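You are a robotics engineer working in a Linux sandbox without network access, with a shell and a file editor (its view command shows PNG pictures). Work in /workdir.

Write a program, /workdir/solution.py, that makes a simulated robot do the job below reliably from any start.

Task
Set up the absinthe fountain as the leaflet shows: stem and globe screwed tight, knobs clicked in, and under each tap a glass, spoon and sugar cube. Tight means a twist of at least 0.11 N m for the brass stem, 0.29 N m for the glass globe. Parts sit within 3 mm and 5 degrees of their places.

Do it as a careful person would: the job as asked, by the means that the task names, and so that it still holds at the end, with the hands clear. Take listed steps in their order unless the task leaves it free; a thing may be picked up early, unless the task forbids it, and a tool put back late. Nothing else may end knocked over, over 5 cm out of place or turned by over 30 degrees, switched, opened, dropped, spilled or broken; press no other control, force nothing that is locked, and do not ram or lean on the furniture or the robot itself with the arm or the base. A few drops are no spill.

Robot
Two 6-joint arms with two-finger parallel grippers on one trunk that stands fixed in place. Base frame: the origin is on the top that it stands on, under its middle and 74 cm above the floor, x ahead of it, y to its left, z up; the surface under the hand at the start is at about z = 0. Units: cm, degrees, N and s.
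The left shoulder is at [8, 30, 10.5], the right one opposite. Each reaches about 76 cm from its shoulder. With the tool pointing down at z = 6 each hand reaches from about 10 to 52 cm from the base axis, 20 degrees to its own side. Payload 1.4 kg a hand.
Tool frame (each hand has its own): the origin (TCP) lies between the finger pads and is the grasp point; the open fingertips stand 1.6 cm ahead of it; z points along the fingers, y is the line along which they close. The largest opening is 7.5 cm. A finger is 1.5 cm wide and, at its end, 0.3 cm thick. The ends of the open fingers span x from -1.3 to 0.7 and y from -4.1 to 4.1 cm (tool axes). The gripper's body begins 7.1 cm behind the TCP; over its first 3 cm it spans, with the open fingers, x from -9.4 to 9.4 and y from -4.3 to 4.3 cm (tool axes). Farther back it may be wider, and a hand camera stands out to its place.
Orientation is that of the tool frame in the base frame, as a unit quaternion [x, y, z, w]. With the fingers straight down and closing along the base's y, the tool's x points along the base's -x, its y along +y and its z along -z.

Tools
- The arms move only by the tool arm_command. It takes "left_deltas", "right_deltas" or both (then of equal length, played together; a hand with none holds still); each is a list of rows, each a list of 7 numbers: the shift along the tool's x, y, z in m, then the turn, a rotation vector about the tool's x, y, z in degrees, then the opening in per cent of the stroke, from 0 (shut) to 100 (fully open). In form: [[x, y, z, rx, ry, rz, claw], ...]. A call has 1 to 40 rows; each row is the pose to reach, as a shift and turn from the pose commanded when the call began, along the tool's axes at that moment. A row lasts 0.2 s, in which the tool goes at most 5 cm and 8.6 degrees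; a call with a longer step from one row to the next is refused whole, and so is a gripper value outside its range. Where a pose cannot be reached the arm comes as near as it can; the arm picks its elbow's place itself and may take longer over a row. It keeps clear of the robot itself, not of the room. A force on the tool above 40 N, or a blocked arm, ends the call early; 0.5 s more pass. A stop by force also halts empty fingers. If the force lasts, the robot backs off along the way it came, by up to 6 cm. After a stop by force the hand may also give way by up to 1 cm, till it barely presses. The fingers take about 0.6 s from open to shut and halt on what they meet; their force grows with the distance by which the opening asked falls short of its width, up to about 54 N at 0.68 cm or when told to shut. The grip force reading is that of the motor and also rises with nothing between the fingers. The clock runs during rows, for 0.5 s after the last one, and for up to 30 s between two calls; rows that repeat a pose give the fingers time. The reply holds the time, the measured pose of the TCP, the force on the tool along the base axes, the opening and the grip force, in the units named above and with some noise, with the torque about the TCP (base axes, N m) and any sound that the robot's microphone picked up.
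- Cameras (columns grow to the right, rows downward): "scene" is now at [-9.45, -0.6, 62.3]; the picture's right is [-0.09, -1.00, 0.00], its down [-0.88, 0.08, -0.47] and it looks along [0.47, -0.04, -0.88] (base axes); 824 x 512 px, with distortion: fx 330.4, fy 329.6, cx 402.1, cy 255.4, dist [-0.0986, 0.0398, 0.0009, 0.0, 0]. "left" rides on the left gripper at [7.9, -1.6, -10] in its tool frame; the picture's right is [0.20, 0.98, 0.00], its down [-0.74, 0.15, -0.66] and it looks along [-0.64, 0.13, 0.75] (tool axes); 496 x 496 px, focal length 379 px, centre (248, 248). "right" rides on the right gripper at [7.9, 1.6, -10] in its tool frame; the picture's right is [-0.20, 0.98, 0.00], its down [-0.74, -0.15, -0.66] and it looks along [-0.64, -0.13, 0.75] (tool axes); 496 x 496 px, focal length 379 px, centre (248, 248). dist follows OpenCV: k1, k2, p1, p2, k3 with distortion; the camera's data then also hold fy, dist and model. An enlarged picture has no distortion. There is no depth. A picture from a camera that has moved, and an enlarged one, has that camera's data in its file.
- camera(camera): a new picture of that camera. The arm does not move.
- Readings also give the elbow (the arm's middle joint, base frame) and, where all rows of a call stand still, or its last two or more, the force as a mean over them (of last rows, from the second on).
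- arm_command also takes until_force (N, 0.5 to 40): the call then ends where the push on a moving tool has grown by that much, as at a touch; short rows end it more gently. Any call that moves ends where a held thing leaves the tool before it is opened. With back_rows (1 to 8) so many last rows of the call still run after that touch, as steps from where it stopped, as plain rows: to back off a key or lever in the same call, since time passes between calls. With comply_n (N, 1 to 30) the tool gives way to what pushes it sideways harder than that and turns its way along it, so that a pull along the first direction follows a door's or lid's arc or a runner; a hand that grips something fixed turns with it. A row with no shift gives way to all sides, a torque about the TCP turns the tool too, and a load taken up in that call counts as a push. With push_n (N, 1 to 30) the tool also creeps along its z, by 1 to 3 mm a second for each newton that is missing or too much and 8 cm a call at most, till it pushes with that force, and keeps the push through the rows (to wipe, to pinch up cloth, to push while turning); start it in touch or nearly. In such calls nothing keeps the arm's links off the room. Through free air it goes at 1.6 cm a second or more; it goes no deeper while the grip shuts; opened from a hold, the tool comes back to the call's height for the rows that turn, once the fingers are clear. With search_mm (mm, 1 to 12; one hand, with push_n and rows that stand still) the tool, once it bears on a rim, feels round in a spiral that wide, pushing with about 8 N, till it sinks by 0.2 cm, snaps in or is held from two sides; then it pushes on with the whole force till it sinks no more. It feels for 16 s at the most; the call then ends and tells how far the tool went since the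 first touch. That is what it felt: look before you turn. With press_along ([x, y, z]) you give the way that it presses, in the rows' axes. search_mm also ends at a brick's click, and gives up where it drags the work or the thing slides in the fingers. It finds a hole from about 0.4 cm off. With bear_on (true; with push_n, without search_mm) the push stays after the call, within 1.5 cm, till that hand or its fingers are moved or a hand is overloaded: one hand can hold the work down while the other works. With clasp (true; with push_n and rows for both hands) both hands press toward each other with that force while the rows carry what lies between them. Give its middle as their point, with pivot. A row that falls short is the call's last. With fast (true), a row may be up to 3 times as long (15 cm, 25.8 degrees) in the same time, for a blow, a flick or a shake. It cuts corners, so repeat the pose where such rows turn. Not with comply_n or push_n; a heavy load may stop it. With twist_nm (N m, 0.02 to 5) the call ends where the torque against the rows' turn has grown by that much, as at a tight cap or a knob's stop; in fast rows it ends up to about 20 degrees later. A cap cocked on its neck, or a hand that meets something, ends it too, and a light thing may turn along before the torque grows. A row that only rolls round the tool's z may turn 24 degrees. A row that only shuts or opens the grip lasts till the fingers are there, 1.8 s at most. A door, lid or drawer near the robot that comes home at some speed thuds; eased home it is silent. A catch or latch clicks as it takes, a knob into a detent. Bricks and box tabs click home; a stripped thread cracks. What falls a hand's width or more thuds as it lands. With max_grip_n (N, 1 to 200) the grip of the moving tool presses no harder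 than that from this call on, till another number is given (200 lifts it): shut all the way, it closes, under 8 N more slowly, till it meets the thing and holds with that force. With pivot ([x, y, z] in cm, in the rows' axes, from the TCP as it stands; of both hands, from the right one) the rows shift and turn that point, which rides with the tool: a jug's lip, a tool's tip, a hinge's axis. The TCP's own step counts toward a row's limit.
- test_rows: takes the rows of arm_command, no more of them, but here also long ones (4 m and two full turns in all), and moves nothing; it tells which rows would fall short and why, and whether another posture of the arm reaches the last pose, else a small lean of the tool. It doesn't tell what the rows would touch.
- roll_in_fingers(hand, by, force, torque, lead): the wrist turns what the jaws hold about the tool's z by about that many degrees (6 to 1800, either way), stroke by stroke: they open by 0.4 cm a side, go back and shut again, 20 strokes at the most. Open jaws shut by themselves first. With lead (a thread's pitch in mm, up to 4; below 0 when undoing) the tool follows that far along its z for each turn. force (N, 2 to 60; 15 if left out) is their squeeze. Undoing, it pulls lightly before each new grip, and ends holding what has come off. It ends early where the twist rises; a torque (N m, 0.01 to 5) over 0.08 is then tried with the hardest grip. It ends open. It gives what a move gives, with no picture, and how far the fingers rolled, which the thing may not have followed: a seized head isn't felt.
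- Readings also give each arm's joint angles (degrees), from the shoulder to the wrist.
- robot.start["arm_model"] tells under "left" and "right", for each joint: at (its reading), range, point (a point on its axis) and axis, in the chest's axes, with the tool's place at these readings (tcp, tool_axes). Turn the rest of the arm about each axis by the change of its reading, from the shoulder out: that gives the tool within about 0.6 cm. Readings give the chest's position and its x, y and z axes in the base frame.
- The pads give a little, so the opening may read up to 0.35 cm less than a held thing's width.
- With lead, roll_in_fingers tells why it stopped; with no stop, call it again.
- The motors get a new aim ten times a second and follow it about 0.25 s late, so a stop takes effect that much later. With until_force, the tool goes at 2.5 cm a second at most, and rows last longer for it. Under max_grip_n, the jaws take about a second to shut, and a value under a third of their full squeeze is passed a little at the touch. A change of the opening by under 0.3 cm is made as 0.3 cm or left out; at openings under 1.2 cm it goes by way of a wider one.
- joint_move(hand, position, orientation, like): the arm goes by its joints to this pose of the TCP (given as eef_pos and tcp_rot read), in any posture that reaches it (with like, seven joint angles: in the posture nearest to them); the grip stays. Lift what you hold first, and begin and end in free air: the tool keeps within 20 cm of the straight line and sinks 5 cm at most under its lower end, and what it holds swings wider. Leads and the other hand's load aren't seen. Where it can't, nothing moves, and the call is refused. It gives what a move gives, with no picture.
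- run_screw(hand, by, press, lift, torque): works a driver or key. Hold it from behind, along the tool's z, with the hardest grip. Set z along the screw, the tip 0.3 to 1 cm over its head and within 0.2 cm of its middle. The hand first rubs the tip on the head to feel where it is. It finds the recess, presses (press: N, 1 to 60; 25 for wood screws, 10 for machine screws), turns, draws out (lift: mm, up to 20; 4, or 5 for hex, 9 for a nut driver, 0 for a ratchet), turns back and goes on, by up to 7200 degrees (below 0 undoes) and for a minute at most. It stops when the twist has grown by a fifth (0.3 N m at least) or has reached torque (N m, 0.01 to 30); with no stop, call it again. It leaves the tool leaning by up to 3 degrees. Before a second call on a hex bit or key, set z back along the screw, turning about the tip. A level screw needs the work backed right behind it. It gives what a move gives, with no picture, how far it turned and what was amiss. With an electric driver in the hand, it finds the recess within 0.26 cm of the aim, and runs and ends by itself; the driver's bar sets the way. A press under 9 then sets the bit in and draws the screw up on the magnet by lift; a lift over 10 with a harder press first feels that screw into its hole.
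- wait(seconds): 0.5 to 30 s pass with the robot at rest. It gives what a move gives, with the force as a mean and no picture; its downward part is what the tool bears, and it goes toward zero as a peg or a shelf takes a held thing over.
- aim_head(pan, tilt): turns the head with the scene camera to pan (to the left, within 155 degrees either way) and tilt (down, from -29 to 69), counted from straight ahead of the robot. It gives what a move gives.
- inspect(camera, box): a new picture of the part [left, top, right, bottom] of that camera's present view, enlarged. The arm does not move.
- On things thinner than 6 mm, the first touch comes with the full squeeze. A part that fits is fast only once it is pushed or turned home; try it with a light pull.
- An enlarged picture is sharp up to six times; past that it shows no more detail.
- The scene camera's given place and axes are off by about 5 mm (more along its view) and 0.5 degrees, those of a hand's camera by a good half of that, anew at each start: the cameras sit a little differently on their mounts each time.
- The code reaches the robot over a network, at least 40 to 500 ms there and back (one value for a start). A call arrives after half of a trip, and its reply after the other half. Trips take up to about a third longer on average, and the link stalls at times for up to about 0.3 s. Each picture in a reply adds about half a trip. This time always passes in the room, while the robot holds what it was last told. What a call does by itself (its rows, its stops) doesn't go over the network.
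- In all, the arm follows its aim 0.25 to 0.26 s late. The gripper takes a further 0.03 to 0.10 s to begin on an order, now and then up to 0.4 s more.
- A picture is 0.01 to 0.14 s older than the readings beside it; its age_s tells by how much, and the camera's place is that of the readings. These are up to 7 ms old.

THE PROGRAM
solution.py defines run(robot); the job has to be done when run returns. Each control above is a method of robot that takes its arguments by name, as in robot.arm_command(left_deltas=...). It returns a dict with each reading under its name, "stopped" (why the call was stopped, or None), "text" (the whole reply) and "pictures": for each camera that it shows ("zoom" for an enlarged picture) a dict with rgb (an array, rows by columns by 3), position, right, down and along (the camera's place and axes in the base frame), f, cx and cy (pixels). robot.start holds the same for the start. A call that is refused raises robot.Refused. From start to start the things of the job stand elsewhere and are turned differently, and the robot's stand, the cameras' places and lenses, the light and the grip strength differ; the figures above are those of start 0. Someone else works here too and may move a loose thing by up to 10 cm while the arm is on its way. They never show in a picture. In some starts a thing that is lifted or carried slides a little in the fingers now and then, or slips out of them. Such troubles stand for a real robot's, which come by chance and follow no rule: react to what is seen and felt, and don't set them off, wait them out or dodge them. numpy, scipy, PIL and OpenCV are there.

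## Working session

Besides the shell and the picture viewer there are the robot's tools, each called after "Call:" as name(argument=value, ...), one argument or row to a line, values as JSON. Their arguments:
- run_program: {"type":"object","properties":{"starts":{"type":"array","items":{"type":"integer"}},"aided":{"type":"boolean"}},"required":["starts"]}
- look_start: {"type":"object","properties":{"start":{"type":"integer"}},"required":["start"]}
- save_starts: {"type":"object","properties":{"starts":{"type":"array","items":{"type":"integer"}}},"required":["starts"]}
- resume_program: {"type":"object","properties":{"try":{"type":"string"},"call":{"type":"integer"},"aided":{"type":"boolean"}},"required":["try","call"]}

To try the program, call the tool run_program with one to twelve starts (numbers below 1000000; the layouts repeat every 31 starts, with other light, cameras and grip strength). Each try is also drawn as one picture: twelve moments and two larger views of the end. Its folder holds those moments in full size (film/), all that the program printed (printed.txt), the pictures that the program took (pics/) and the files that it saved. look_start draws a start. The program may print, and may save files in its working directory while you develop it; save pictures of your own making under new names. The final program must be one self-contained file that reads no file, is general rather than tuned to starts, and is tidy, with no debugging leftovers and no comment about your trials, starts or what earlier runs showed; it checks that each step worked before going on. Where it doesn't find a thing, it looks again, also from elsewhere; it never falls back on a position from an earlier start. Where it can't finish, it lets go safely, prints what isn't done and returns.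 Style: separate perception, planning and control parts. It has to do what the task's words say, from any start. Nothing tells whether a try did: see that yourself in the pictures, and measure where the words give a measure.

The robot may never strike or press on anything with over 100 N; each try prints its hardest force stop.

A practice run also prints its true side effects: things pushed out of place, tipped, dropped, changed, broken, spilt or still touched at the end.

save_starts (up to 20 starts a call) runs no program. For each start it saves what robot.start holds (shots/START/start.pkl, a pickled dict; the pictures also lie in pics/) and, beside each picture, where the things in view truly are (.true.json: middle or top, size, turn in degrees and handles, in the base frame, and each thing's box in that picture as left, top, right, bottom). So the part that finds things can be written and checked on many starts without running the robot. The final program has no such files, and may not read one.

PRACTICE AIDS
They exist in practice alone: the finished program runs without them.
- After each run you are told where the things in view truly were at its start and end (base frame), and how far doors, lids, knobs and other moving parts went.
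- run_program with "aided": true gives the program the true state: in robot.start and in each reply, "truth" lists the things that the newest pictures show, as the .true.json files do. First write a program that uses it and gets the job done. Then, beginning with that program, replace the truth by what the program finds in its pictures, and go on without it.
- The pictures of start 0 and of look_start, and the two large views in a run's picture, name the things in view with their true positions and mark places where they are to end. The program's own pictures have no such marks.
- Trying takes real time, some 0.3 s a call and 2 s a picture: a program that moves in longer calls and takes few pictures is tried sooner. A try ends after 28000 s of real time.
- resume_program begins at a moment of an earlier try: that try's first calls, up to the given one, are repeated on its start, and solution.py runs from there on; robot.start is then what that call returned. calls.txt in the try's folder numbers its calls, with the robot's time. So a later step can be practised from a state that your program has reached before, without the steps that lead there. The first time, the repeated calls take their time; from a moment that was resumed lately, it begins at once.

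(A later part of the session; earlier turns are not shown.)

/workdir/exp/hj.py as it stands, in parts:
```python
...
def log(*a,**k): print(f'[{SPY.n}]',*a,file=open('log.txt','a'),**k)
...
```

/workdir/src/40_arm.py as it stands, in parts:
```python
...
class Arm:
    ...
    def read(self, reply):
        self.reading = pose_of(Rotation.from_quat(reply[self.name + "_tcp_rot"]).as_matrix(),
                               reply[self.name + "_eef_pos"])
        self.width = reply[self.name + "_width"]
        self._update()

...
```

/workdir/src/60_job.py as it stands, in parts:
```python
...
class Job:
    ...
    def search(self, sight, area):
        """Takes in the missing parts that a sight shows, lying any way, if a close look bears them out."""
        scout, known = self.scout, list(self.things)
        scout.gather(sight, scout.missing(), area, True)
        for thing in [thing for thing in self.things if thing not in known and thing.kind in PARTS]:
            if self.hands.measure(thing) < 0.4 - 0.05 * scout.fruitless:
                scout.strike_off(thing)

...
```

```bash
cd /workdir && cat > exp/shift.py <<'EOF'
import re,glob,numpy as np
np.set_printoptions(precision=2,suppress=True,linewidth=200)
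def reviews(L):
    out=[]
    for i,l in enumerate(L):
        if l.strip()=='REVIEW':
            R=[]
            for m in L[i+1:]:
                x=re.match(r'\s+(\w+)!? \[(.*?)\]',m)
                if not x: break
                R.append((x[1],np.array(x[2].split(),float)[:2]))
            out.append((i,R))
    return out
for f in sorted(glob.glob('runs/07[01245]_*/log.txt')):
    L=open(f).read().split('\n'); s=[i for i,l in enumerate(L) if 'screw globe' in l]
    if not s: continue
    R=reviews(L); a=[r for i,r in R if i<s[0]][-1]; b=[r for i,r in R if i>s[0]]
    if not b: continue
    b=b[0]; d=np.array([y[1]-x[1] for x,y in zip(a[1:7],b[1:7])])
    e=[i for i,_ in R if i>s[0]][0]
    T=[l for l in L[s[0]:e] if 'ease F' in l]; P=np.array([re.search(r'tcp \[(.*?)\]',l)[1].split() for l in T],float)
    F=np.array([eval(re.search(r'F (\[.*?\])',l)[1]) for l in T]); M=np.array([eval(re.search(r'M (\[.*?\])',l)[1]) for l in T])
    fi=[l for l in L[:s[0]] if 'SETBACK the globe did not' in l]
    print(f[5:17],'max %.2f'%np.hypot(*d.T).max(),'mean',d.mean(0),'steps',len(T),'drift',(P[-2]-P[0]),'unload',(P[-1]-P[-2]),'Mmax %.2f'%M[:,2].max(),re.search(r'(left|right) tilt \d+',[l for l in L[s[0]:e] if 'tighten' in l][0])[0],len(fi))
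EOF
python exp/shift.py | sort -k3,3 -r | cut -c1-170
```

```text
075_start352 max 0.36 mean [-0.04 -0.15] steps 20 drift [-0.07 -0.22 -0.03] unload [0.31 0.17 0.11] Mmax 0.76 right tilt 56 0
075_start179 max 0.31 mean [0.02 0.13] steps 17 drift [ 0.23 -0.05 -0.08] unload [-0.47  0.19  0.21] Mmax 0.72 right tilt 72 0
075_start166 max 0.31 mean [-0.05  0.08] steps 21 drift [-0.15 -0.22 -0.11] unload [0.33 0.19 0.13] Mmax 0.87 right tilt 56 0
075_start228 max 0.21 mean [ 0.01 -0.03] steps 19 drift [-0.1  -0.02 -0.07] unload [0.28 0.09 0.11] Mmax 0.73 right tilt 56 0
075_start321 max 0.20 mean [ 0.01 -0.06] steps 18 drift [-0.08  0.   -0.09] unload [0.25 0.12 0.1 ] Mmax 0.66 right tilt 56 0
075_start176 max 0.19 mean [ 0.04 -0.05] steps 19 drift [-0.25 -0.12 -0.03] unload [0.36 0.23 0.13] Mmax 0.66 left tilt 72 0
072_start152 max 0.19 mean [-0.01  0.06] steps 21 drift [-0.12  0.01 -0.09] unload [0.33 0.23 0.16] Mmax 0.74 left tilt 64 0
075_start180 max 0.18 mean [0.01 0.02] steps 19 drift [ 0.13 -0.08 -0.06] unload [-0.29  0.08  0.17] Mmax 0.82 right tilt 56 0
075_start290 max 0.17 mean [-0.   -0.01] steps 20 drift [-0.11  0.03 -0.17] unload [0.31 0.11 0.13] Mmax 0.70 right tilt 56 0
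071_start148 max 0.17 mean [-0.05  0.06] steps 20 drift [ 0.38 -0.16 -0.07] unload [ 0.02  0.   -0.01] Mmax 0.66 right tilt 80 0
070_start136 max 0.17 mean [-0.02 -0.01] steps 19 drift [-0.07 -0.07  0.07] unload [0.4  0.27 0.13] Mmax 0.69 left tilt 64 0
074_start171 max 0.13 mean [0.04 0.  ] steps 21 drift [-0.3  -0.02 -0.07] unload [0.52 0.19 0.11] Mmax 0.70 left tilt 64 0
072_start157 max 0.13 mean [-0.01  0.04] steps 19 drift [ 0.23 -0.11 -0.05] unload [-0.36  0.18  0.24] Mmax 0.66 right tilt 64 0
074_start172 max 0.12 mean [ 0.02 -0.04] steps 30 drift [ 0.91 -0.96  0.08] unload [-0.31  0.48  0.14] Mmax 0.74 right tilt 64 0
072_start155 max 0.12 mean [-0.07  0.01] steps 18 drift [-0.21 -0.14 -0.1 ] unload [0.49 0.18 0.13] Mmax 0.69 left tilt 56 0
071_start141 max 0.11 mean [0.01 0.03] steps 24 drift [-0.27 -0.19 -0.16] unload [0.   0.4  0.19] Mmax 0.83 right tilt 64 0
070_start130 max 0.11 mean [0.05 0.04] steps 18 drift [ 0.36 -0.03 -0.04] unload [-0.37  0.1   0.25] Mmax 0.60 right tilt 72 1
070_start129 max 0.10 mean [0.01 0.  ] steps 18 drift [ 0.19 -0.2  -0.29] unload [-0.39  0.21  0.35] Mmax 0.68 right tilt 80 0
070_start127 max 0.10 mean [-0.   -0.01] steps 20 drift [-0.19 -0.17 -0.03] unload [0.4  0.32 0.12] Mmax 0.64 left tilt 64 0
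071_start144 max 0.09 mean [-0.01  0.01] steps 24 drift [ 0.41 -0.33 -0.09] unload [-0.59  0.23  0.15] Mmax 0.82 right tilt 64 0
070_start139 max 0.09 mean [0.01 0.01] steps 20 drift [-0.17 -0.14 -0.01] unload [0.39 0.27 0.15] Mmax 0.72 left tilt 64 0
072_start160 max 0.08 mean [-0.02 -0.03] steps 18 drift [ 0.15 -0.27 -0.23] unload [-0.32  0.2   0.34] Mmax 0.66 right tilt 80 0
072_start151 max 0.08 mean [0.04 0.01] steps 18 drift [ 0.16 -0.01 -0.09] unload [-0.32  0.15  0.19] Mmax 0.94 right tilt 56 0
074_start175 max 0.07 mean [0.01 0.  ] steps 18 drift [ 0.25 -0.1  -0.05] unload [-0.44  0.16  0.15] Mmax 0.63 right tilt 64 0
070_start133 max 0.07 mean [-0.01  0.  ] steps 21 drift [-0.32 -0.01  0.16] unload [ 0.82  0.22 -0.01] Mmax 0.83 left tilt 64 0
070_start125 max 0.07 mean [-0.01  0.02] steps 18 drift [-0.22 -0.05  0.01] unload [0.48 0.23 0.12] Mmax 0.65 left tilt 64 0
070_start124 max 0.07 mean [-0.    0.01] steps 21 drift [-0.36  0.05 -0.09] unload [0.54 0.3  0.12] Mmax 0.70 left tilt 64 0
075_start178 max 0.06 mean [-0.    0.02] steps 22 drift [-0.24  0.04 -0.1 ] unload [0.56 0.14 0.19] Mmax 0.86 left tilt 72 0
074_start197 max 0.06 mean [0.01 0.01] steps 18 drift [-0.1  -0.05 -0.1 ] unload [0.29 0.12 0.12] Mmax 0.62 right tilt 56 0
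074_start173 max 0.06 mean [ 0.01 -0.02] steps 21 drift [ 0.33 -0.12  0.01] unload [-0.43  0.17  0.13] Mmax 0.70 right tilt 64 0
072_start159 max 0.06 mean [-0.01  0.03] steps 17 drift [-0.18 -0.11  0.04] unload [0.47 0.2  0.13] Mmax 0.74 left tilt 64 0
071_start149 max 0.06 mean [0.   0.01] steps 19 drift [ 0.11 -0.06 -0.02] unload [-0.41  0.12  0.2 ] Mmax 0.65 right tilt 64 0
071_start146 max 0.06 mean [0.01 0.01] steps 21 drift [-0.17 -0.04 -0.12] unload [0.37 0.24 0.11] Mmax 0.62 left tilt 64 0
072_start154 max 0.05 mean [0.01 0.03] steps 22 drift [ 0.35 -0.34 -0.08] unload [-0.56  0.25  0.15] Mmax 0.69 right tilt 64 0
071_start140 max 0.05 mean [ 0.02 -0.02] steps 18 drift [-0.11 -0.1  -0.06] unload [0.36 0.16 0.09] Mmax 0.68 left tilt 56 0
075_start177 max 0.04 mean [ 0.01 -0.01] steps 21 drift [ 0.17 -0.24 -0.11] unload [-0.23  0.35  0.2 ] Mmax 0.60 right tilt 64 0
074_start174 max 0.04 mean [0. 0.] steps 19 drift [-0.14 -0.11 -0.07] unload [0.4  0.17 0.11] Mmax 1.04 left tilt 72 1
072_start158 max 0.04 mean [-0.01  0.  ] steps 21 drift [-0.18 -0.13 -0.07] unload [0.42 0.33 0.11] Mmax 0.83 left tilt 64 0
072_start156 max 0.04 mean [-0.   -0.01] steps 24 drift [-0.29  0.5  -0.08] unload [0.54 0.23 0.1 ] Mmax 0.83 left tilt 64 0
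071_start143 max 0.04 mean [-0.    0.01] steps 23 drift [-0.29 -0.02 -0.2 ] unload [0.56 0.24 0.13] Mmax 0.96 left tilt 72 0
071_start142 max 0.04 mean [ 0.01 -0.01] steps 22 drift [-0.37 -0.09 -0.12] unload [0.46 0.38 0.15] Mmax 0.68 left tilt 64 0
070_start126 max 0.04 mean [ 0.01 -0.02] steps 19 drift [ 0.4  -0.06  0.05] unload [-0.55  0.12  0.19] Mmax 0.59 right tilt 64 0
074_start259 max 0.03 mean [0. 0.] steps 20 drift [-0.1  -0.04 -0.16] unload [0.28 0.11 0.16] Mmax 0.63 right tilt 56 0
072_start153 max 0.03 mean [0.01 0.  ] steps 18 drift [-0.28 -0.12 -0.05] unload [0.54 0.16 0.18] Mmax 0.64 left tilt 72 1
071_start150 max 0.03 mean [ 0.   -0.01] steps 21 drift [-0.12  0.25  0.01] unload [0.49 0.17 0.11] Mmax 0.72 left tilt 64 0
071_start145 max 0.03 mean [ 0.01 -0.01] steps 20 drift [-0.19 -0.11 -0.01] unload [0.51 0.23 0.12] Mmax 0.65 left tilt 72 0
070_start128 max 0.02 mean [-0. -0.] steps 16 drift [-0.07 -0.07  0.02] unload [0.41 0.11 0.14] Mmax 0.58 left tilt 64 0
```

```bash
cd /workdir && wc -l src/* && cat src/60_job.py
```

```text
    18 src/00_head.py
    95 src/10_geometry.py
   410 src/20_shapes.py
   403 src/30_vision.py
   175 src/35_search.py
   171 src/40_arm.py
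   160 src/45_room.py
   340 src/47_grasps.py
   177 src/48_places.py
   215 src/50_rig.py
   185 src/52_scout.py
   441 src/55_hands.py
   375 src/60_job.py
    87 src/kin0.py
  3252 total


# ------------------------------------------------------------------------------------------------
# The job
# ------------------------------------------------------------------------------------------------

PATIENCE = 16   # setbacks at one place before giving up; half as many once its part is in it
STAGINGS = 4    # rounds of moving parts to where they can be reached


class Job:
    """Follows the leaflet, checks each step, and goes back to whatever is not right."""

    def __init__(self, robot):
        self.rig = Rig(robot)
        self.scout = Scout(self.rig)
        self.base, self.things = self.scout.base, self.scout.things
        self.planner = Planner(self.rig.arms, self.things, self.rig.head_pose[:3, 3])
        self.hands = Hands(self.rig, self.planner, self.scout)
        self.places, self.last_seen = leaflet_places(), {}
        self.stagings, self.snaps_before = STAGINGS, {}

    def run(self):
        """A part that is in its place but cannot be put quite right does not hold up the later steps."""
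        setbacks, misfits = collections.Counter(), collections.Counter()
        while True:
            place = next((place for place in self.places
                          if not place.done and not (place.thing and misfits[place] >= PATIENCE / 2)), None)
            if setbacks[place] >= PATIENCE:
                break
            try:
                self.find_all(place)
                if place:
                    self.fill(place)
                elif self.finish():
                    break
            except TROUBLES as setback:
                print(f"Setback: {setback}")
                setbacks[place] += 1
                misfits[place] += bool(place and place.thing)
                self.recover(setback, setbacks[place] % 2 == 0)
        self.wind_up()

    # Finding

    def find_all(self, place):
        """Makes sure that the parts are known, at least those for this place."""
        if self.base not in self.things:
            self.scout.find_base()
            for sight in self.scout.survey():
                self.scout.gather(sight, LEAST)
            self.last_seen = dict.fromkeys(self.scout.missing(), self.base.position)
            if not self.last_seen:
                self.planner.mark_out()
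        self.follow_base()
        if any(arm.held for arm in self.rig.arms):
            return
        if self.last_seen or (place and place.kind in self.scout.missing()):
            self.look_again()
        if place and not place.thing and not self.loose(place.kind):
            raise Setback(f"no {place.kind} was found")

    def clear_view(self):
        for arm in self.rig.arms:
            self.hands.rise(arm, 8 * (norm(arm.q - PARKED) > 8))
            self.hands.park(arm)

    def follow_base(self):
        """Finds the base again if it is lost."""
        if "base" in self.last_seen:
            if not self.scout.follow_base(14):
                self.clear_view()
                if not self.scout.follow_base(30):
                    raise Setback("the base was not found")
            del self.last_seen["base"]

    def look_again(self):
        """Looks for missing parts near where they were, and then farther afield.

        A tall one may stand close by a hand, so the hands are first taken away.
        """
        scout, places = self.scout, self.last_seen
        tall = any(kind in TALL for kind in scout.missing())
        if not tall:
            self.search_near(places)
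        if scout.missing():
            self.clear_view()
            self.planner.fences += [STANDING] * tall
            self.search_near(places)
            self.search_afield(list(places.values()))
        self.planner.mark_out()
        self.last_seen = {}
        scout.fruitless = scout.fruitless + 1 if scout.missing() else 0
        if scout.fruitless:
            scout.phantoms.clear()
        self.hands.vouched = {thing for kind, spot in places.items() for thing in scout.all(kind)
                              if norm(thing.middle - spot) < 0.8}

    def search_near(self, places):
        for kind, spot in places.items():
            if kind in self.scout.missing():
                self.rig.face(spot)
                self.search(self.scout.head_sight(self.rig.pan), around(spot, 15))

    def search_afield(self, spots):
        """Looks all round with the head, then from above with the hands, beginning at some spots."""
        scout, hands = self.scout, self.hands
        for sight in scout.survey() if scout.missing() else ():
            self.search(sight, REACH)
        spots = [spot * [1, 1, 0] for spot in spots]
        spots += list(scout.blind_spots(spots[0] if spots else self.base.position)[:14])
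        for spot in itertools.takewhile(lambda _: scout.missing(), spots):
            arm, postures = self.planner.vantage(spot)
            for posture in far_apart(postures, scout.fruitless % 4 + 1)[-1:]:
                hands.bring_out(arm)
                hands.travel(arm, posture, opening=OPENING)
                self.search(scout.hand_sight(arm), around(spot, 22))

    def search(self, sight, area):
        """Takes in the missing parts that a sight shows, lying any way, if a close look bears them out."""
        scout, known = self.scout, list(self.things)
        scout.gather(sight, scout.missing(), area, True)
        for thing in [thing for thing in self.things if thing not in known and thing.kind in PARTS]:
            if self.hands.measure(thing) < 0.4 - 0.05 * scout.fruitless:
                scout.strike_off(thing)

    def loose(self, kind):
        return [thing for thing in self.scout.all(kind) if all(place.thing is not thing for place in self.places)]

    def guides(self, place):
        """What the cameras go by near a place: the base, the stem and what the part rests on."""
        near = dict.fromkeys([self.places[0], place.under])
        return [self.base] + [other.thing for other in near if other and other is not place and other.thing]

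    # The steps

    def fill(self, place):
        """Does what is still to do at a place, or at a like one that is better done first."""
        arm = None
        if place.thing is None:
            free = [other for other in self.places if other.kind == place.kind and other.thing is None]
            for each in self.rig.arms:
                if each.held and each.held.kind != place.kind:
                    return self.put_aside(each)
            held = [each.held for each in self.rig.arms if each.held]
            if not held and self.move_base():
                return
            if self.stagings and not held:
                self.stage()
            _, thing, place, *_ = rehearse(self.planner, self.base, held or self.loose(place.kind), free)
            self.snaps_before[place] = self.rig.snaps
            arm = self.insert(thing, place)
        elif place.kind not in (*SCREWED, "knob"):
            arm = self.adjust(place)
        if place.kind in SCREWED:
            arm = self.hands.screw(place.thing, SCREWED[place.kind], self.guides(place))
            place.seat(place.thing, self.base)
        elif place.kind == "knob":
            if self.rig.snaps == self.snaps_before[place]:
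                arm = self.hands.click(place.thing, self.guides(place))
            if self.rig.snaps == self.snaps_before[place]:
                raise Setback("the knob has not clicked")
            place.seat(place.thing, self.base)
        place.done = True
        for each in self.rig.arms:
            each.snags, each.mishaps = [], []
        self.review(arm)
        if place.done and FREEDOM[place.kind] is ON_LEVEL:   # the head measures these best, with the arm away
            self.hands.park(arm)
            self.review()
        if not place.done:
            raise Setback(f"the {place.kind} is not quite in its place")

    def move_base(self):
        """Whether the base had been put where the arms cannot finish, and was dragged from there by the stem."""
        planner, stem = self.planner, self.places[0]
        if not stem.done or workable(planner.imagine(caution=-0.5), self.base.pose, self.places):
            return False
        way = way_into_reach(planner, self.base, stem.thing, self.places)
        if way:
            stem.done = False
            self.hands.drag(stem.thing, *way)
            self.forget(self.base)
        return bool(way)

    def stage(self):
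        """Moves the parts that would be out of reach when their turn comes."""
        while self.stagings:
            self.stagings -= 1
            free = [place for place in self.places if place.thing is None]
            things = [thing for kind in PARTS for thing in self.loose(kind)]
            moves = 0
            for thing, spots in hemmed_in(self.planner, self.base, things, free):
                if self.planner.any_route(thing, spots):
                    self.hands.set_down(*self.hands.bring(thing, spots))
                    moves += 1
            self.stagings *= moves > 0

    def insert(self, thing, place):
        """Brings a part to its place and leaves it there, not yet turned or pushed home."""
        hands, guides = self.hands, self.guides(place)
        arm, goal = hands.bring(thing, place.goal(self.base))
        if place.kind in SCREWED:
            hands.line_up(arm, goal, 1.15, guides)
            hands.feel_in(arm, goal, 0.75, 0.22)
        elif place.kind == "crossarm":
            hands.line_up(arm, goal, 4.5, guides)
            hands.lower(arm, goal, 3.3)
            hands.feel_in(arm, goal, 3.0, 0.15)
        elif place.kind == "knob":
            hands.pin_in(arm, goal, guides)
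        else:
            hands.line_up(arm, goal, 1.1 if place.kind == "lid" else 0.7, guides)
            hands.lower(arm, goal, 0.03 if place.kind == "glass" else 0.1)
        try:
            hands.let_go(arm)
        finally:
            if not arm.held:
                place.seat(thing, self.base, 0.15 * (place.kind in (*SCREWED, "knob")))
        return arm

    def adjust(self, place):
        """Puts right a part that is nearly in its place. Swinging the crossarm may loosen the globe."""
        hands, thing, guides = self.hands, place.thing, self.guides(place)
        knobs = [other.thing for other in self.places if other.kind == "knob" and other.done]
        if place.kind == "crossarm" and knobs:
            for other in self.places:
                other.done &= other.kind != "globe"
            return hands.swing(thing, knobs, guides + [thing])
        hold, goal = hands.hold_on([thing])[1], place.goal(self.base)
        try:
            hands.take(thing, hold, 0.6, guides)
            goal = goal.only(np.argmin([gap(thing.pose, pose)[1] for pose in goal.poses]))
            hands.set_down(hold.arm, goal, guides, 0.1)
        finally:
            if hold.arm.held:
                place.thing = None
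            elif thing.frame.parent is None:
                place.seat(thing, self.base)
        return hold.arm

    def put_aside(self, arm):
        """Sets the held thing down at a stop. If it seems held too awkwardly for any, it goes by how it was taken."""
        hands, thing = self.hands, arm.held
        stops = Goal(self.planner.stops(thing, Goal(thing.pose))[0][:100, None] @ TURNS[thing.kind])
        if self.planner.route(thing, stops):
            return hands.set_down(*hands.bring(thing, stops))
        seen = thing.frame.pose
        try:
            thing.frame.reset(arm.first_seat)
            hands.carry(arm, stops)
        finally:
            thing.frame.reset(seen)
        hands.abandon(arm)
        self.forget(thing)

    # Checking

    def review(self, arm=None):
        """Measures the base and the parts on it anew, and notes which are not in their places."""
        rig, base = self.rig, self.base
        filled = [place for place in self.places if place.thing]
        parts = [place.thing for place in filled]
        rig.face(base.position)
        frame = rig.head_frame()
        views = [rig.head_view(frame, np.vstack([thing.corners() for thing in [base] + parts]))]
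        views += [rig.hand_view(arm)] if arm else []
        if Trace(views[0], base, self.things).visible > 0.45:
            stand(base, base.pose, 0.3, 2)
        for place in filled:
            place.thing.frame.reset(spread=scatter(FREEDOM[place.kind]) / 6)
        self.hands.look(arm or rig.arms[0], [base] + parts, views)
        self.scout.fix_base()
        self.hands.confirm(base, views)
        doubtful = []
        for place in filled:
            frame = place.thing.frame
            before = frame.pose, frame.covariance
            borne, seen = revise(views, place.thing, self.things, scatter(FREEDOM[place.kind]))
            if (borne < 0.35 and seen > 0.6) or not place.is_right(base, self.places):
                doubtful.append(place)
                frame.reset(*before)
        for place in doubtful:
            self.examine(place)

    def examine(self, place):
        """Settles by a close look whether a part is in its place."""
        thing, spread = place.thing, scatter(FREEDOM[place.kind])
        others = [self.base] + [other.thing for other in self.places if other.thing and other is not place]
        views = self.hands.close_views(thing, others)
        thing.frame.reset(spread=spread / 3)
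        Fit([(view, part) for part in others + [thing] for view in views], self.things)
        borne, seen = revise(views, thing, self.things, spread)
        if borne < 0.3 and seen > 0.6:
            self.forget(thing)
        place.done = place.done and place.is_right(self.base, self.places)

    def finish(self):
        """Whether a last look, with the hands out of the way, finds nothing new to put right."""
        done = [place for place in self.places if place.done]
        for arm in self.rig.arms:
            self.hands.park(arm)
        self.review()
        return all(place.done for place in done)

    # Setbacks

    def recover(self, setback, afresh):
        """Gets the hands clear after a setback, forgets what is not where it was, and looks for harm done.

        To begin afresh, what is held is put down.
        """
        hands, lost = self.hands, setback.thing if isinstance(setback, Lost) else None
        doubtful = [place for place in self.places if lost and place.thing is lost]
        jolted = self.scout.fruitless or any(arm.snags or arm.held for arm in self.rig.arms)
        try:
            for arm in self.rig.arms:
                arm.mishaps.append(arm.q)
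                if arm.held and (arm.held is lost or arm.width < arm.grip.width / 2):
                    lost, arm.held = arm.held, None
                    doubtful = [place for place in self.places if place.thing is None and place.kind == lost.kind
                                and norm(self.base.pose @ place.pose[:, 3] - lost.pose[:, 3]) < 1.5]
                    for place in doubtful:
                        place.seat(lost, self.base)
            if lost in self.things and not doubtful:
                self.forget(lost)
            for arm in self.rig.arms:
                self.rig.relax(arm)
                if arm.engaged and not arm.held:
                    hands.let_go(arm)
                elif arm.held or (arm.snags and norm(arm.q - PARKED) > 8):
                    hands.rise(arm, 3)
            self.follow_base()
            for arm in self.rig.arms:
                if arm.held:
                    hands.look_in_hand(arm)
                    if afresh or doubtful:
                        self.put_aside(arm)
            for place in doubtful:
                self.examine(place)
            if jolted and self.base in self.things and not any(arm.held for arm in self.rig.arms):
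                self.review()
        except TROUBLES as further:
            print(f"Setback: {further}")

    def forget(self, thing):
        self.stagings = STAGINGS
        self.last_seen[thing.kind] = thing.middle
        if thing is not self.base:
            self.scout.strike_off(thing)
        for place in self.places:
            if place.thing is thing:
                place.thing, place.done = None, False

    def wind_up(self):
        """Lets go safely, takes the hands away and says what is not done."""
        for arm in self.rig.arms:
            with contextlib.suppress(*TROUBLES):
                if arm.held:
                    self.put_aside(arm)
            with contextlib.suppress(*TROUBLES):
                if arm.held:
                    self.hands.abandon(arm)
                elif arm.engaged:
                    self.hands.let_go(arm)
            with contextlib.suppress(*TROUBLES):
                self.hands.park(arm)
        undone = [place.kind for place in self.places if not place.done]
        print("Not done: " + ", ".join(undone) if undone else "The fountain is set up.")


def run(robot):
    job = Job(robot)
    job.rig.park_both()
    job.run()
```

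```bash
cd /workdir && cat src/48_places.py && cat build.py && cat chk.py
```

```text
# ------------------------------------------------------------------------------------------------
# Planning: the leaflet's places, and which part goes to which
# ------------------------------------------------------------------------------------------------

RIM = SLAB_TOP + GLASS_HEIGHT
HUB_SEAT = BOSS_TOP + STEM_COLLAR
GLOBE_SEAT = HUB_SEAT + HUB_HEIGHT

SCREWED = {"stem": 0.3, "globe": 0.55}   # twists to be read at the wrist in N m, with room for its friction

# How a part in its place may be off: along and about its own axes.
ON_PIN, ON_LEVEL = (0.02, 0.02, 0.25, 0.15, 0.15, 0.01), (0.25, 0.25, 0.02, 0.2, 0.2, 4)
FREEDOM = {"stem": ON_PIN, "glass": ON_LEVEL, "spoon": ON_LEVEL, "cube": ON_LEVEL, "knob": ON_PIN, "globe": ON_PIN,
           "crossarm": (0.02, 0.02, 0.2, 0.3, 0.3, 3), "lid": (0.15, 0.15, 0.15, 3, 3, 0.01)}

# How far from its place a part may be measured: when it is put in, and once later parts are on.
LEEWAY = {"stem": (0.25, 0.25), "glass": (0.18, 0.25), "spoon": (0.18, 0.25), "cube": (0.17, 0.22),
          "crossarm": (0.2, 0.25), "knob": (0.2, 0.25), "globe": (0.25, 0.25), "lid": (0.2, 0.2)}


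class Place:
    """A part's pose in the base's frame, the place that it rests on, and the thing that is in it.

    The part is lowered from `lift` above its goal, which lies `proud` above the pose.
    """

    def __init__(self, kind, x, z, lift, under=None, proud=0.0):
        self.kind, self.pose, self.lift, self.under, self.proud = kind, shift(x, 0, z), lift, under, proud
        self.thing, self.done = None, False

    def carrier(self, base):
        """The thing that the part is measured from, and its pose in that thing's frame."""
        if self.kind in ("knob", "lid") and self.under.thing:
            return self.under.thing, inverse(self.under.pose) @ self.pose
        return base, self.pose

    def drift(self, base):
        """For a spoon or a cube: how far the part under it stands from its own place, discounted for noise."""
        if self.kind not in ("spoon", "cube") or not self.under.thing:
            return np.zeros(3)
        return (inverse(base.pose) @ self.under.thing.pose - self.under.pose)[:3, 3] * [0.7, 0.7, 0]

    def leans(self):
        """The lid may come in aslant: a hand hardly points down so high up."""
        return np.array([0, 6, 12] if self.kind == "lid" else [0])[:, None]

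    def raised(self, pose):
        """The poses in which the part may be let go over a pose."""
        heights = self.proud + SHAPES[self.kind].bounds[1, 0] * np.sin(np.radians(self.leans()))
        return pose @ shift(0, 0, heights) @ TURNS[self.kind] @ rot_y(-self.leans())

    def goal(self, base):
        """The part goes halfway with the drift."""
        carrier, pose = self.carrier(base)
        return Goal(self.raised(shift(*self.drift(base) / 2) @ pose), carrier, self.lift,
                    np.repeat(0.4 * self.leans(), len(TURNS[self.kind])))

    def seat(self, thing, base, height=0.0):
        """Says that a thing is in this place, or so much above it."""
        carrier, pose = self.carrier(base)
        self.thing, thing.frame.parent = thing, carrier.frame
        thing.frame.reset(shift(0, 0, height) @ pose, FREEDOM[self.kind])

    def error(self, base):
        """How far the part is from its place, with the drift or without, in cm and degrees."""
        carrier, pose = self.carrier(base)
        return max(misfit(self.kind, self.thing.pose, carrier.pose @ shift(*drift) @ pose)
                   for drift in (np.zeros(3), self.drift(base)))

    def is_right(self, base, places):
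        """Stricter while a part is easy to get at. The crossarm is swung straight once its knobs are in."""
        distance, angle = self.error(base)
        later = [place for place in places[places.index(self):] if place.thing and place.kind != self.kind]
        limit = (4.5, 4.5, 0.9, 1.5, 2.0)[sum(place.done for place in later)] if self.kind == "crossarm" else 3.5
        return distance < LEEWAY[self.kind][bool(later)] and angle < limit


def leaflet_places():
    """The places in the order of the leaflet's steps."""
    stem = Place("stem", 0, BOSS_TOP, 2.3, proud=0.35)
    glasses = [Place("glass", x, SLAB_TOP, 2) for x in (-RING_X, RING_X)]
    spoons = [Place("spoon", glass.pose[0, 3], RIM, 1.5, glass) for glass in glasses]
    cubes = [Place("cube", spoon.pose[0, 3], RIM + SPOON_THICKNESS, 1.5, spoon) for spoon in spoons]
    crossarm = Place("crossarm", 0, HUB_SEAT, 5.3, stem)
    knobs = [Place("knob", x, HUB_SEAT + SOCKET_TOP - KNOB_PIN, 2.6, crossarm) for x in (-SOCKET_X, SOCKET_X)]
    globe = Place("globe", 0, GLOBE_SEAT, 2, crossarm, proud=0.3)
    lid = Place("lid", 0, GLOBE_SEAT + GLOBE_HEIGHT - LID_PLUG, 2, globe)
    return [stem, *glasses, *spoons, *cubes, crossarm, *knobs, globe, lid]


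Rehearsal = collections.namedtuple("Rehearsal", "cost thing place stuck after")


def rehearse(planner, base, things, places):
    """Tries in the mind each order in which like things may go to their places, and returns the best.

    It tells which thing goes first and where, which get stuck, and how the table is afterward.
    """
    for by_stops in (False, True):
        options = []
        for ordered, filled in itertools.product(*map(itertools.permutations, (things, places))):
            cost, stuck, ahead = 0, [], planner
            for thing, place in zip(ordered, filled):
                route = ahead.route(thing, place.goal(base), by_stops)
                cost += route.cost if route else 60 + 10 * (thing is ordered[0])
                stuck += [] if route else [(thing, place, ahead)]
                ahead = ahead.imagine([thing], [Thing(thing.kind, Frame(base.pose @ place.pose))])
            options.append(Rehearsal(cost, ordered[0], filled[0], stuck, ahead))
        best = min(options, key=lambda option: option.cost)
        if not best.stuck:
            break
    return best


def foresee(planner, base, things, places):
    """Rehearses the rest of the job with wide margins: what it costs, and which things get stuck."""
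    planner, cost, stuck = planner.imagine(caution=1), 0, []
    for kind, group in itertools.groupby(places, lambda place: place.kind):
        like = [thing for thing in things if thing.kind == kind]
        if like:
            step = rehearse(planner, base, like, list(group))
            planner, cost, stuck = step.after, cost + step.cost, stuck + step.stuck
    return cost, stuck


def workable(planner, pose, places):
    """Whether hands could bring parts to the free places with the base at this pose and nothing else about."""
    base = Thing("base", Frame(pose))
    planner = planner.imagine(planner.things, [base])
    for place in places:
        grip, goal = GRIPS[place.kind][0], Goal(pose @ place.raised(place.pose), None, place.lift)
        costs = (planner.goal_costs(planner.space(arm), grip, goal, grip.poses[:, 0]) for arm in planner.arms)
        if not (place.thing or place.kind == "spoon" or any(np.isfinite(each).any() for each in costs)):
            return False
        planner = planner.imagine(added=[Thing(place.kind, Frame(pose @ place.pose))])
    return True


def way_into_reach(planner, base, stem, places):
    """The shortest drag of the base that makes its places workable: a hold on the stem and a shift, or None."""
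    others = [thing for thing in planner.things if not thing.frame.rides_on(base.frame)]
    others += [POLE] + [arm.guard for arm in planner.arms]
    grasps = DRAG.poses.reshape(-1, 4, 4)
    for distance, way in itertools.product((3, 4.5, 7, 10), rot_z(range(0, 360, 30))[:, :3, 0]):
        steps = shift(*np.outer(way, np.linspace(0, distance, 5)[1:]))
        swept = apply(steps @ base.pose, base.shape.skin)
        if (distances(others, swept, np.zeros(swept.shape[1]), -FAR).min() > 1
                and workable(planner.imagine(caution=1), steps[-1] @ base.pose, places)):
            costs = np.array([pose_costs(planner.space(arm, stem), DRAG, stem.pose @ grasps, 0.4)
                              + pose_costs(planner.space(arm, base), DRAG, steps[-1] @ stem.pose @ grasps, 0.4)
                              for arm in planner.arms])
            arm, grasp = np.unravel_index(costs.argmin(), costs.shape)
            if np.isfinite(costs.min()):
                return Hold(planner.arms[arm], DRAG, grasps[grasp]), steps[-1]
    return None


def hemmed_in(planner, base, things, places):
    """The things that the half-built fountain will put out of reach, each with better spots for it.

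    The spoons' handles may point to either side; while none is laid, the better side is taken.
    """
    spoons = [place for place in places if place.kind == "spoon"]
    options = []
    for _ in range(2 if len(spoons) == 2 else 1):
        for place in spoons if len(spoons) == 2 else ():
            place.pose = place.pose @ rot_z(180)
        options.append((*foresee(planner, base, things, places), [place.pose for place in spoons]))
    _, stuck, poses = min(options, key=lambda option: option[0])
    for place, pose in zip(spoons, poses):
        place.pose = pose
    for thing, place, ahead in stuck:
        spots = ahead.staging(thing, place.goal(base), planner) if thing.kind != "spoon" else []
        if len(spots):
            yield thing, Goal(spots[:, None] @ TURNS[thing.kind])
"""build.py [extra files]: solution.py = sources (+ development extras)"""
import glob,sys
open('/workdir/solution.py','w').write(''.join(open(f).read() for f in sorted(glob.glob('/workdir/src/[0-9]*.py'))+sys.argv[1:]))
"""chk.py: lines 'start bx by yaw  g x y  s x y  c x y ...' -> errors from the places"""
import sys,numpy as np
for line in sys.stdin:
    w=line.split()
    if not w: continue
    b=np.array(w[1:3],float); a=np.radians(float(w[3])); u=np.array([np.cos(a),np.sin(a)]); v=np.array([-u[1],u[0]]); out=[]
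    for k,x,y in zip(w[4::3],w[5::3],w[6::3]):
        d=np.array([float(x),float(y)])-b; l=np.array([d@u,d@v]); t=np.array([{'k':7.5}.get(k,9.8),2.38*(k=='s')])*np.sign(l); e=l-t
        out.append(f'{k}{"+-"[int(l[0]<0)]} {np.hypot(*e):.2f}({e[0]:+.2f},{e[1]:+.2f})')
    print(w[0],*sorted(out))
```

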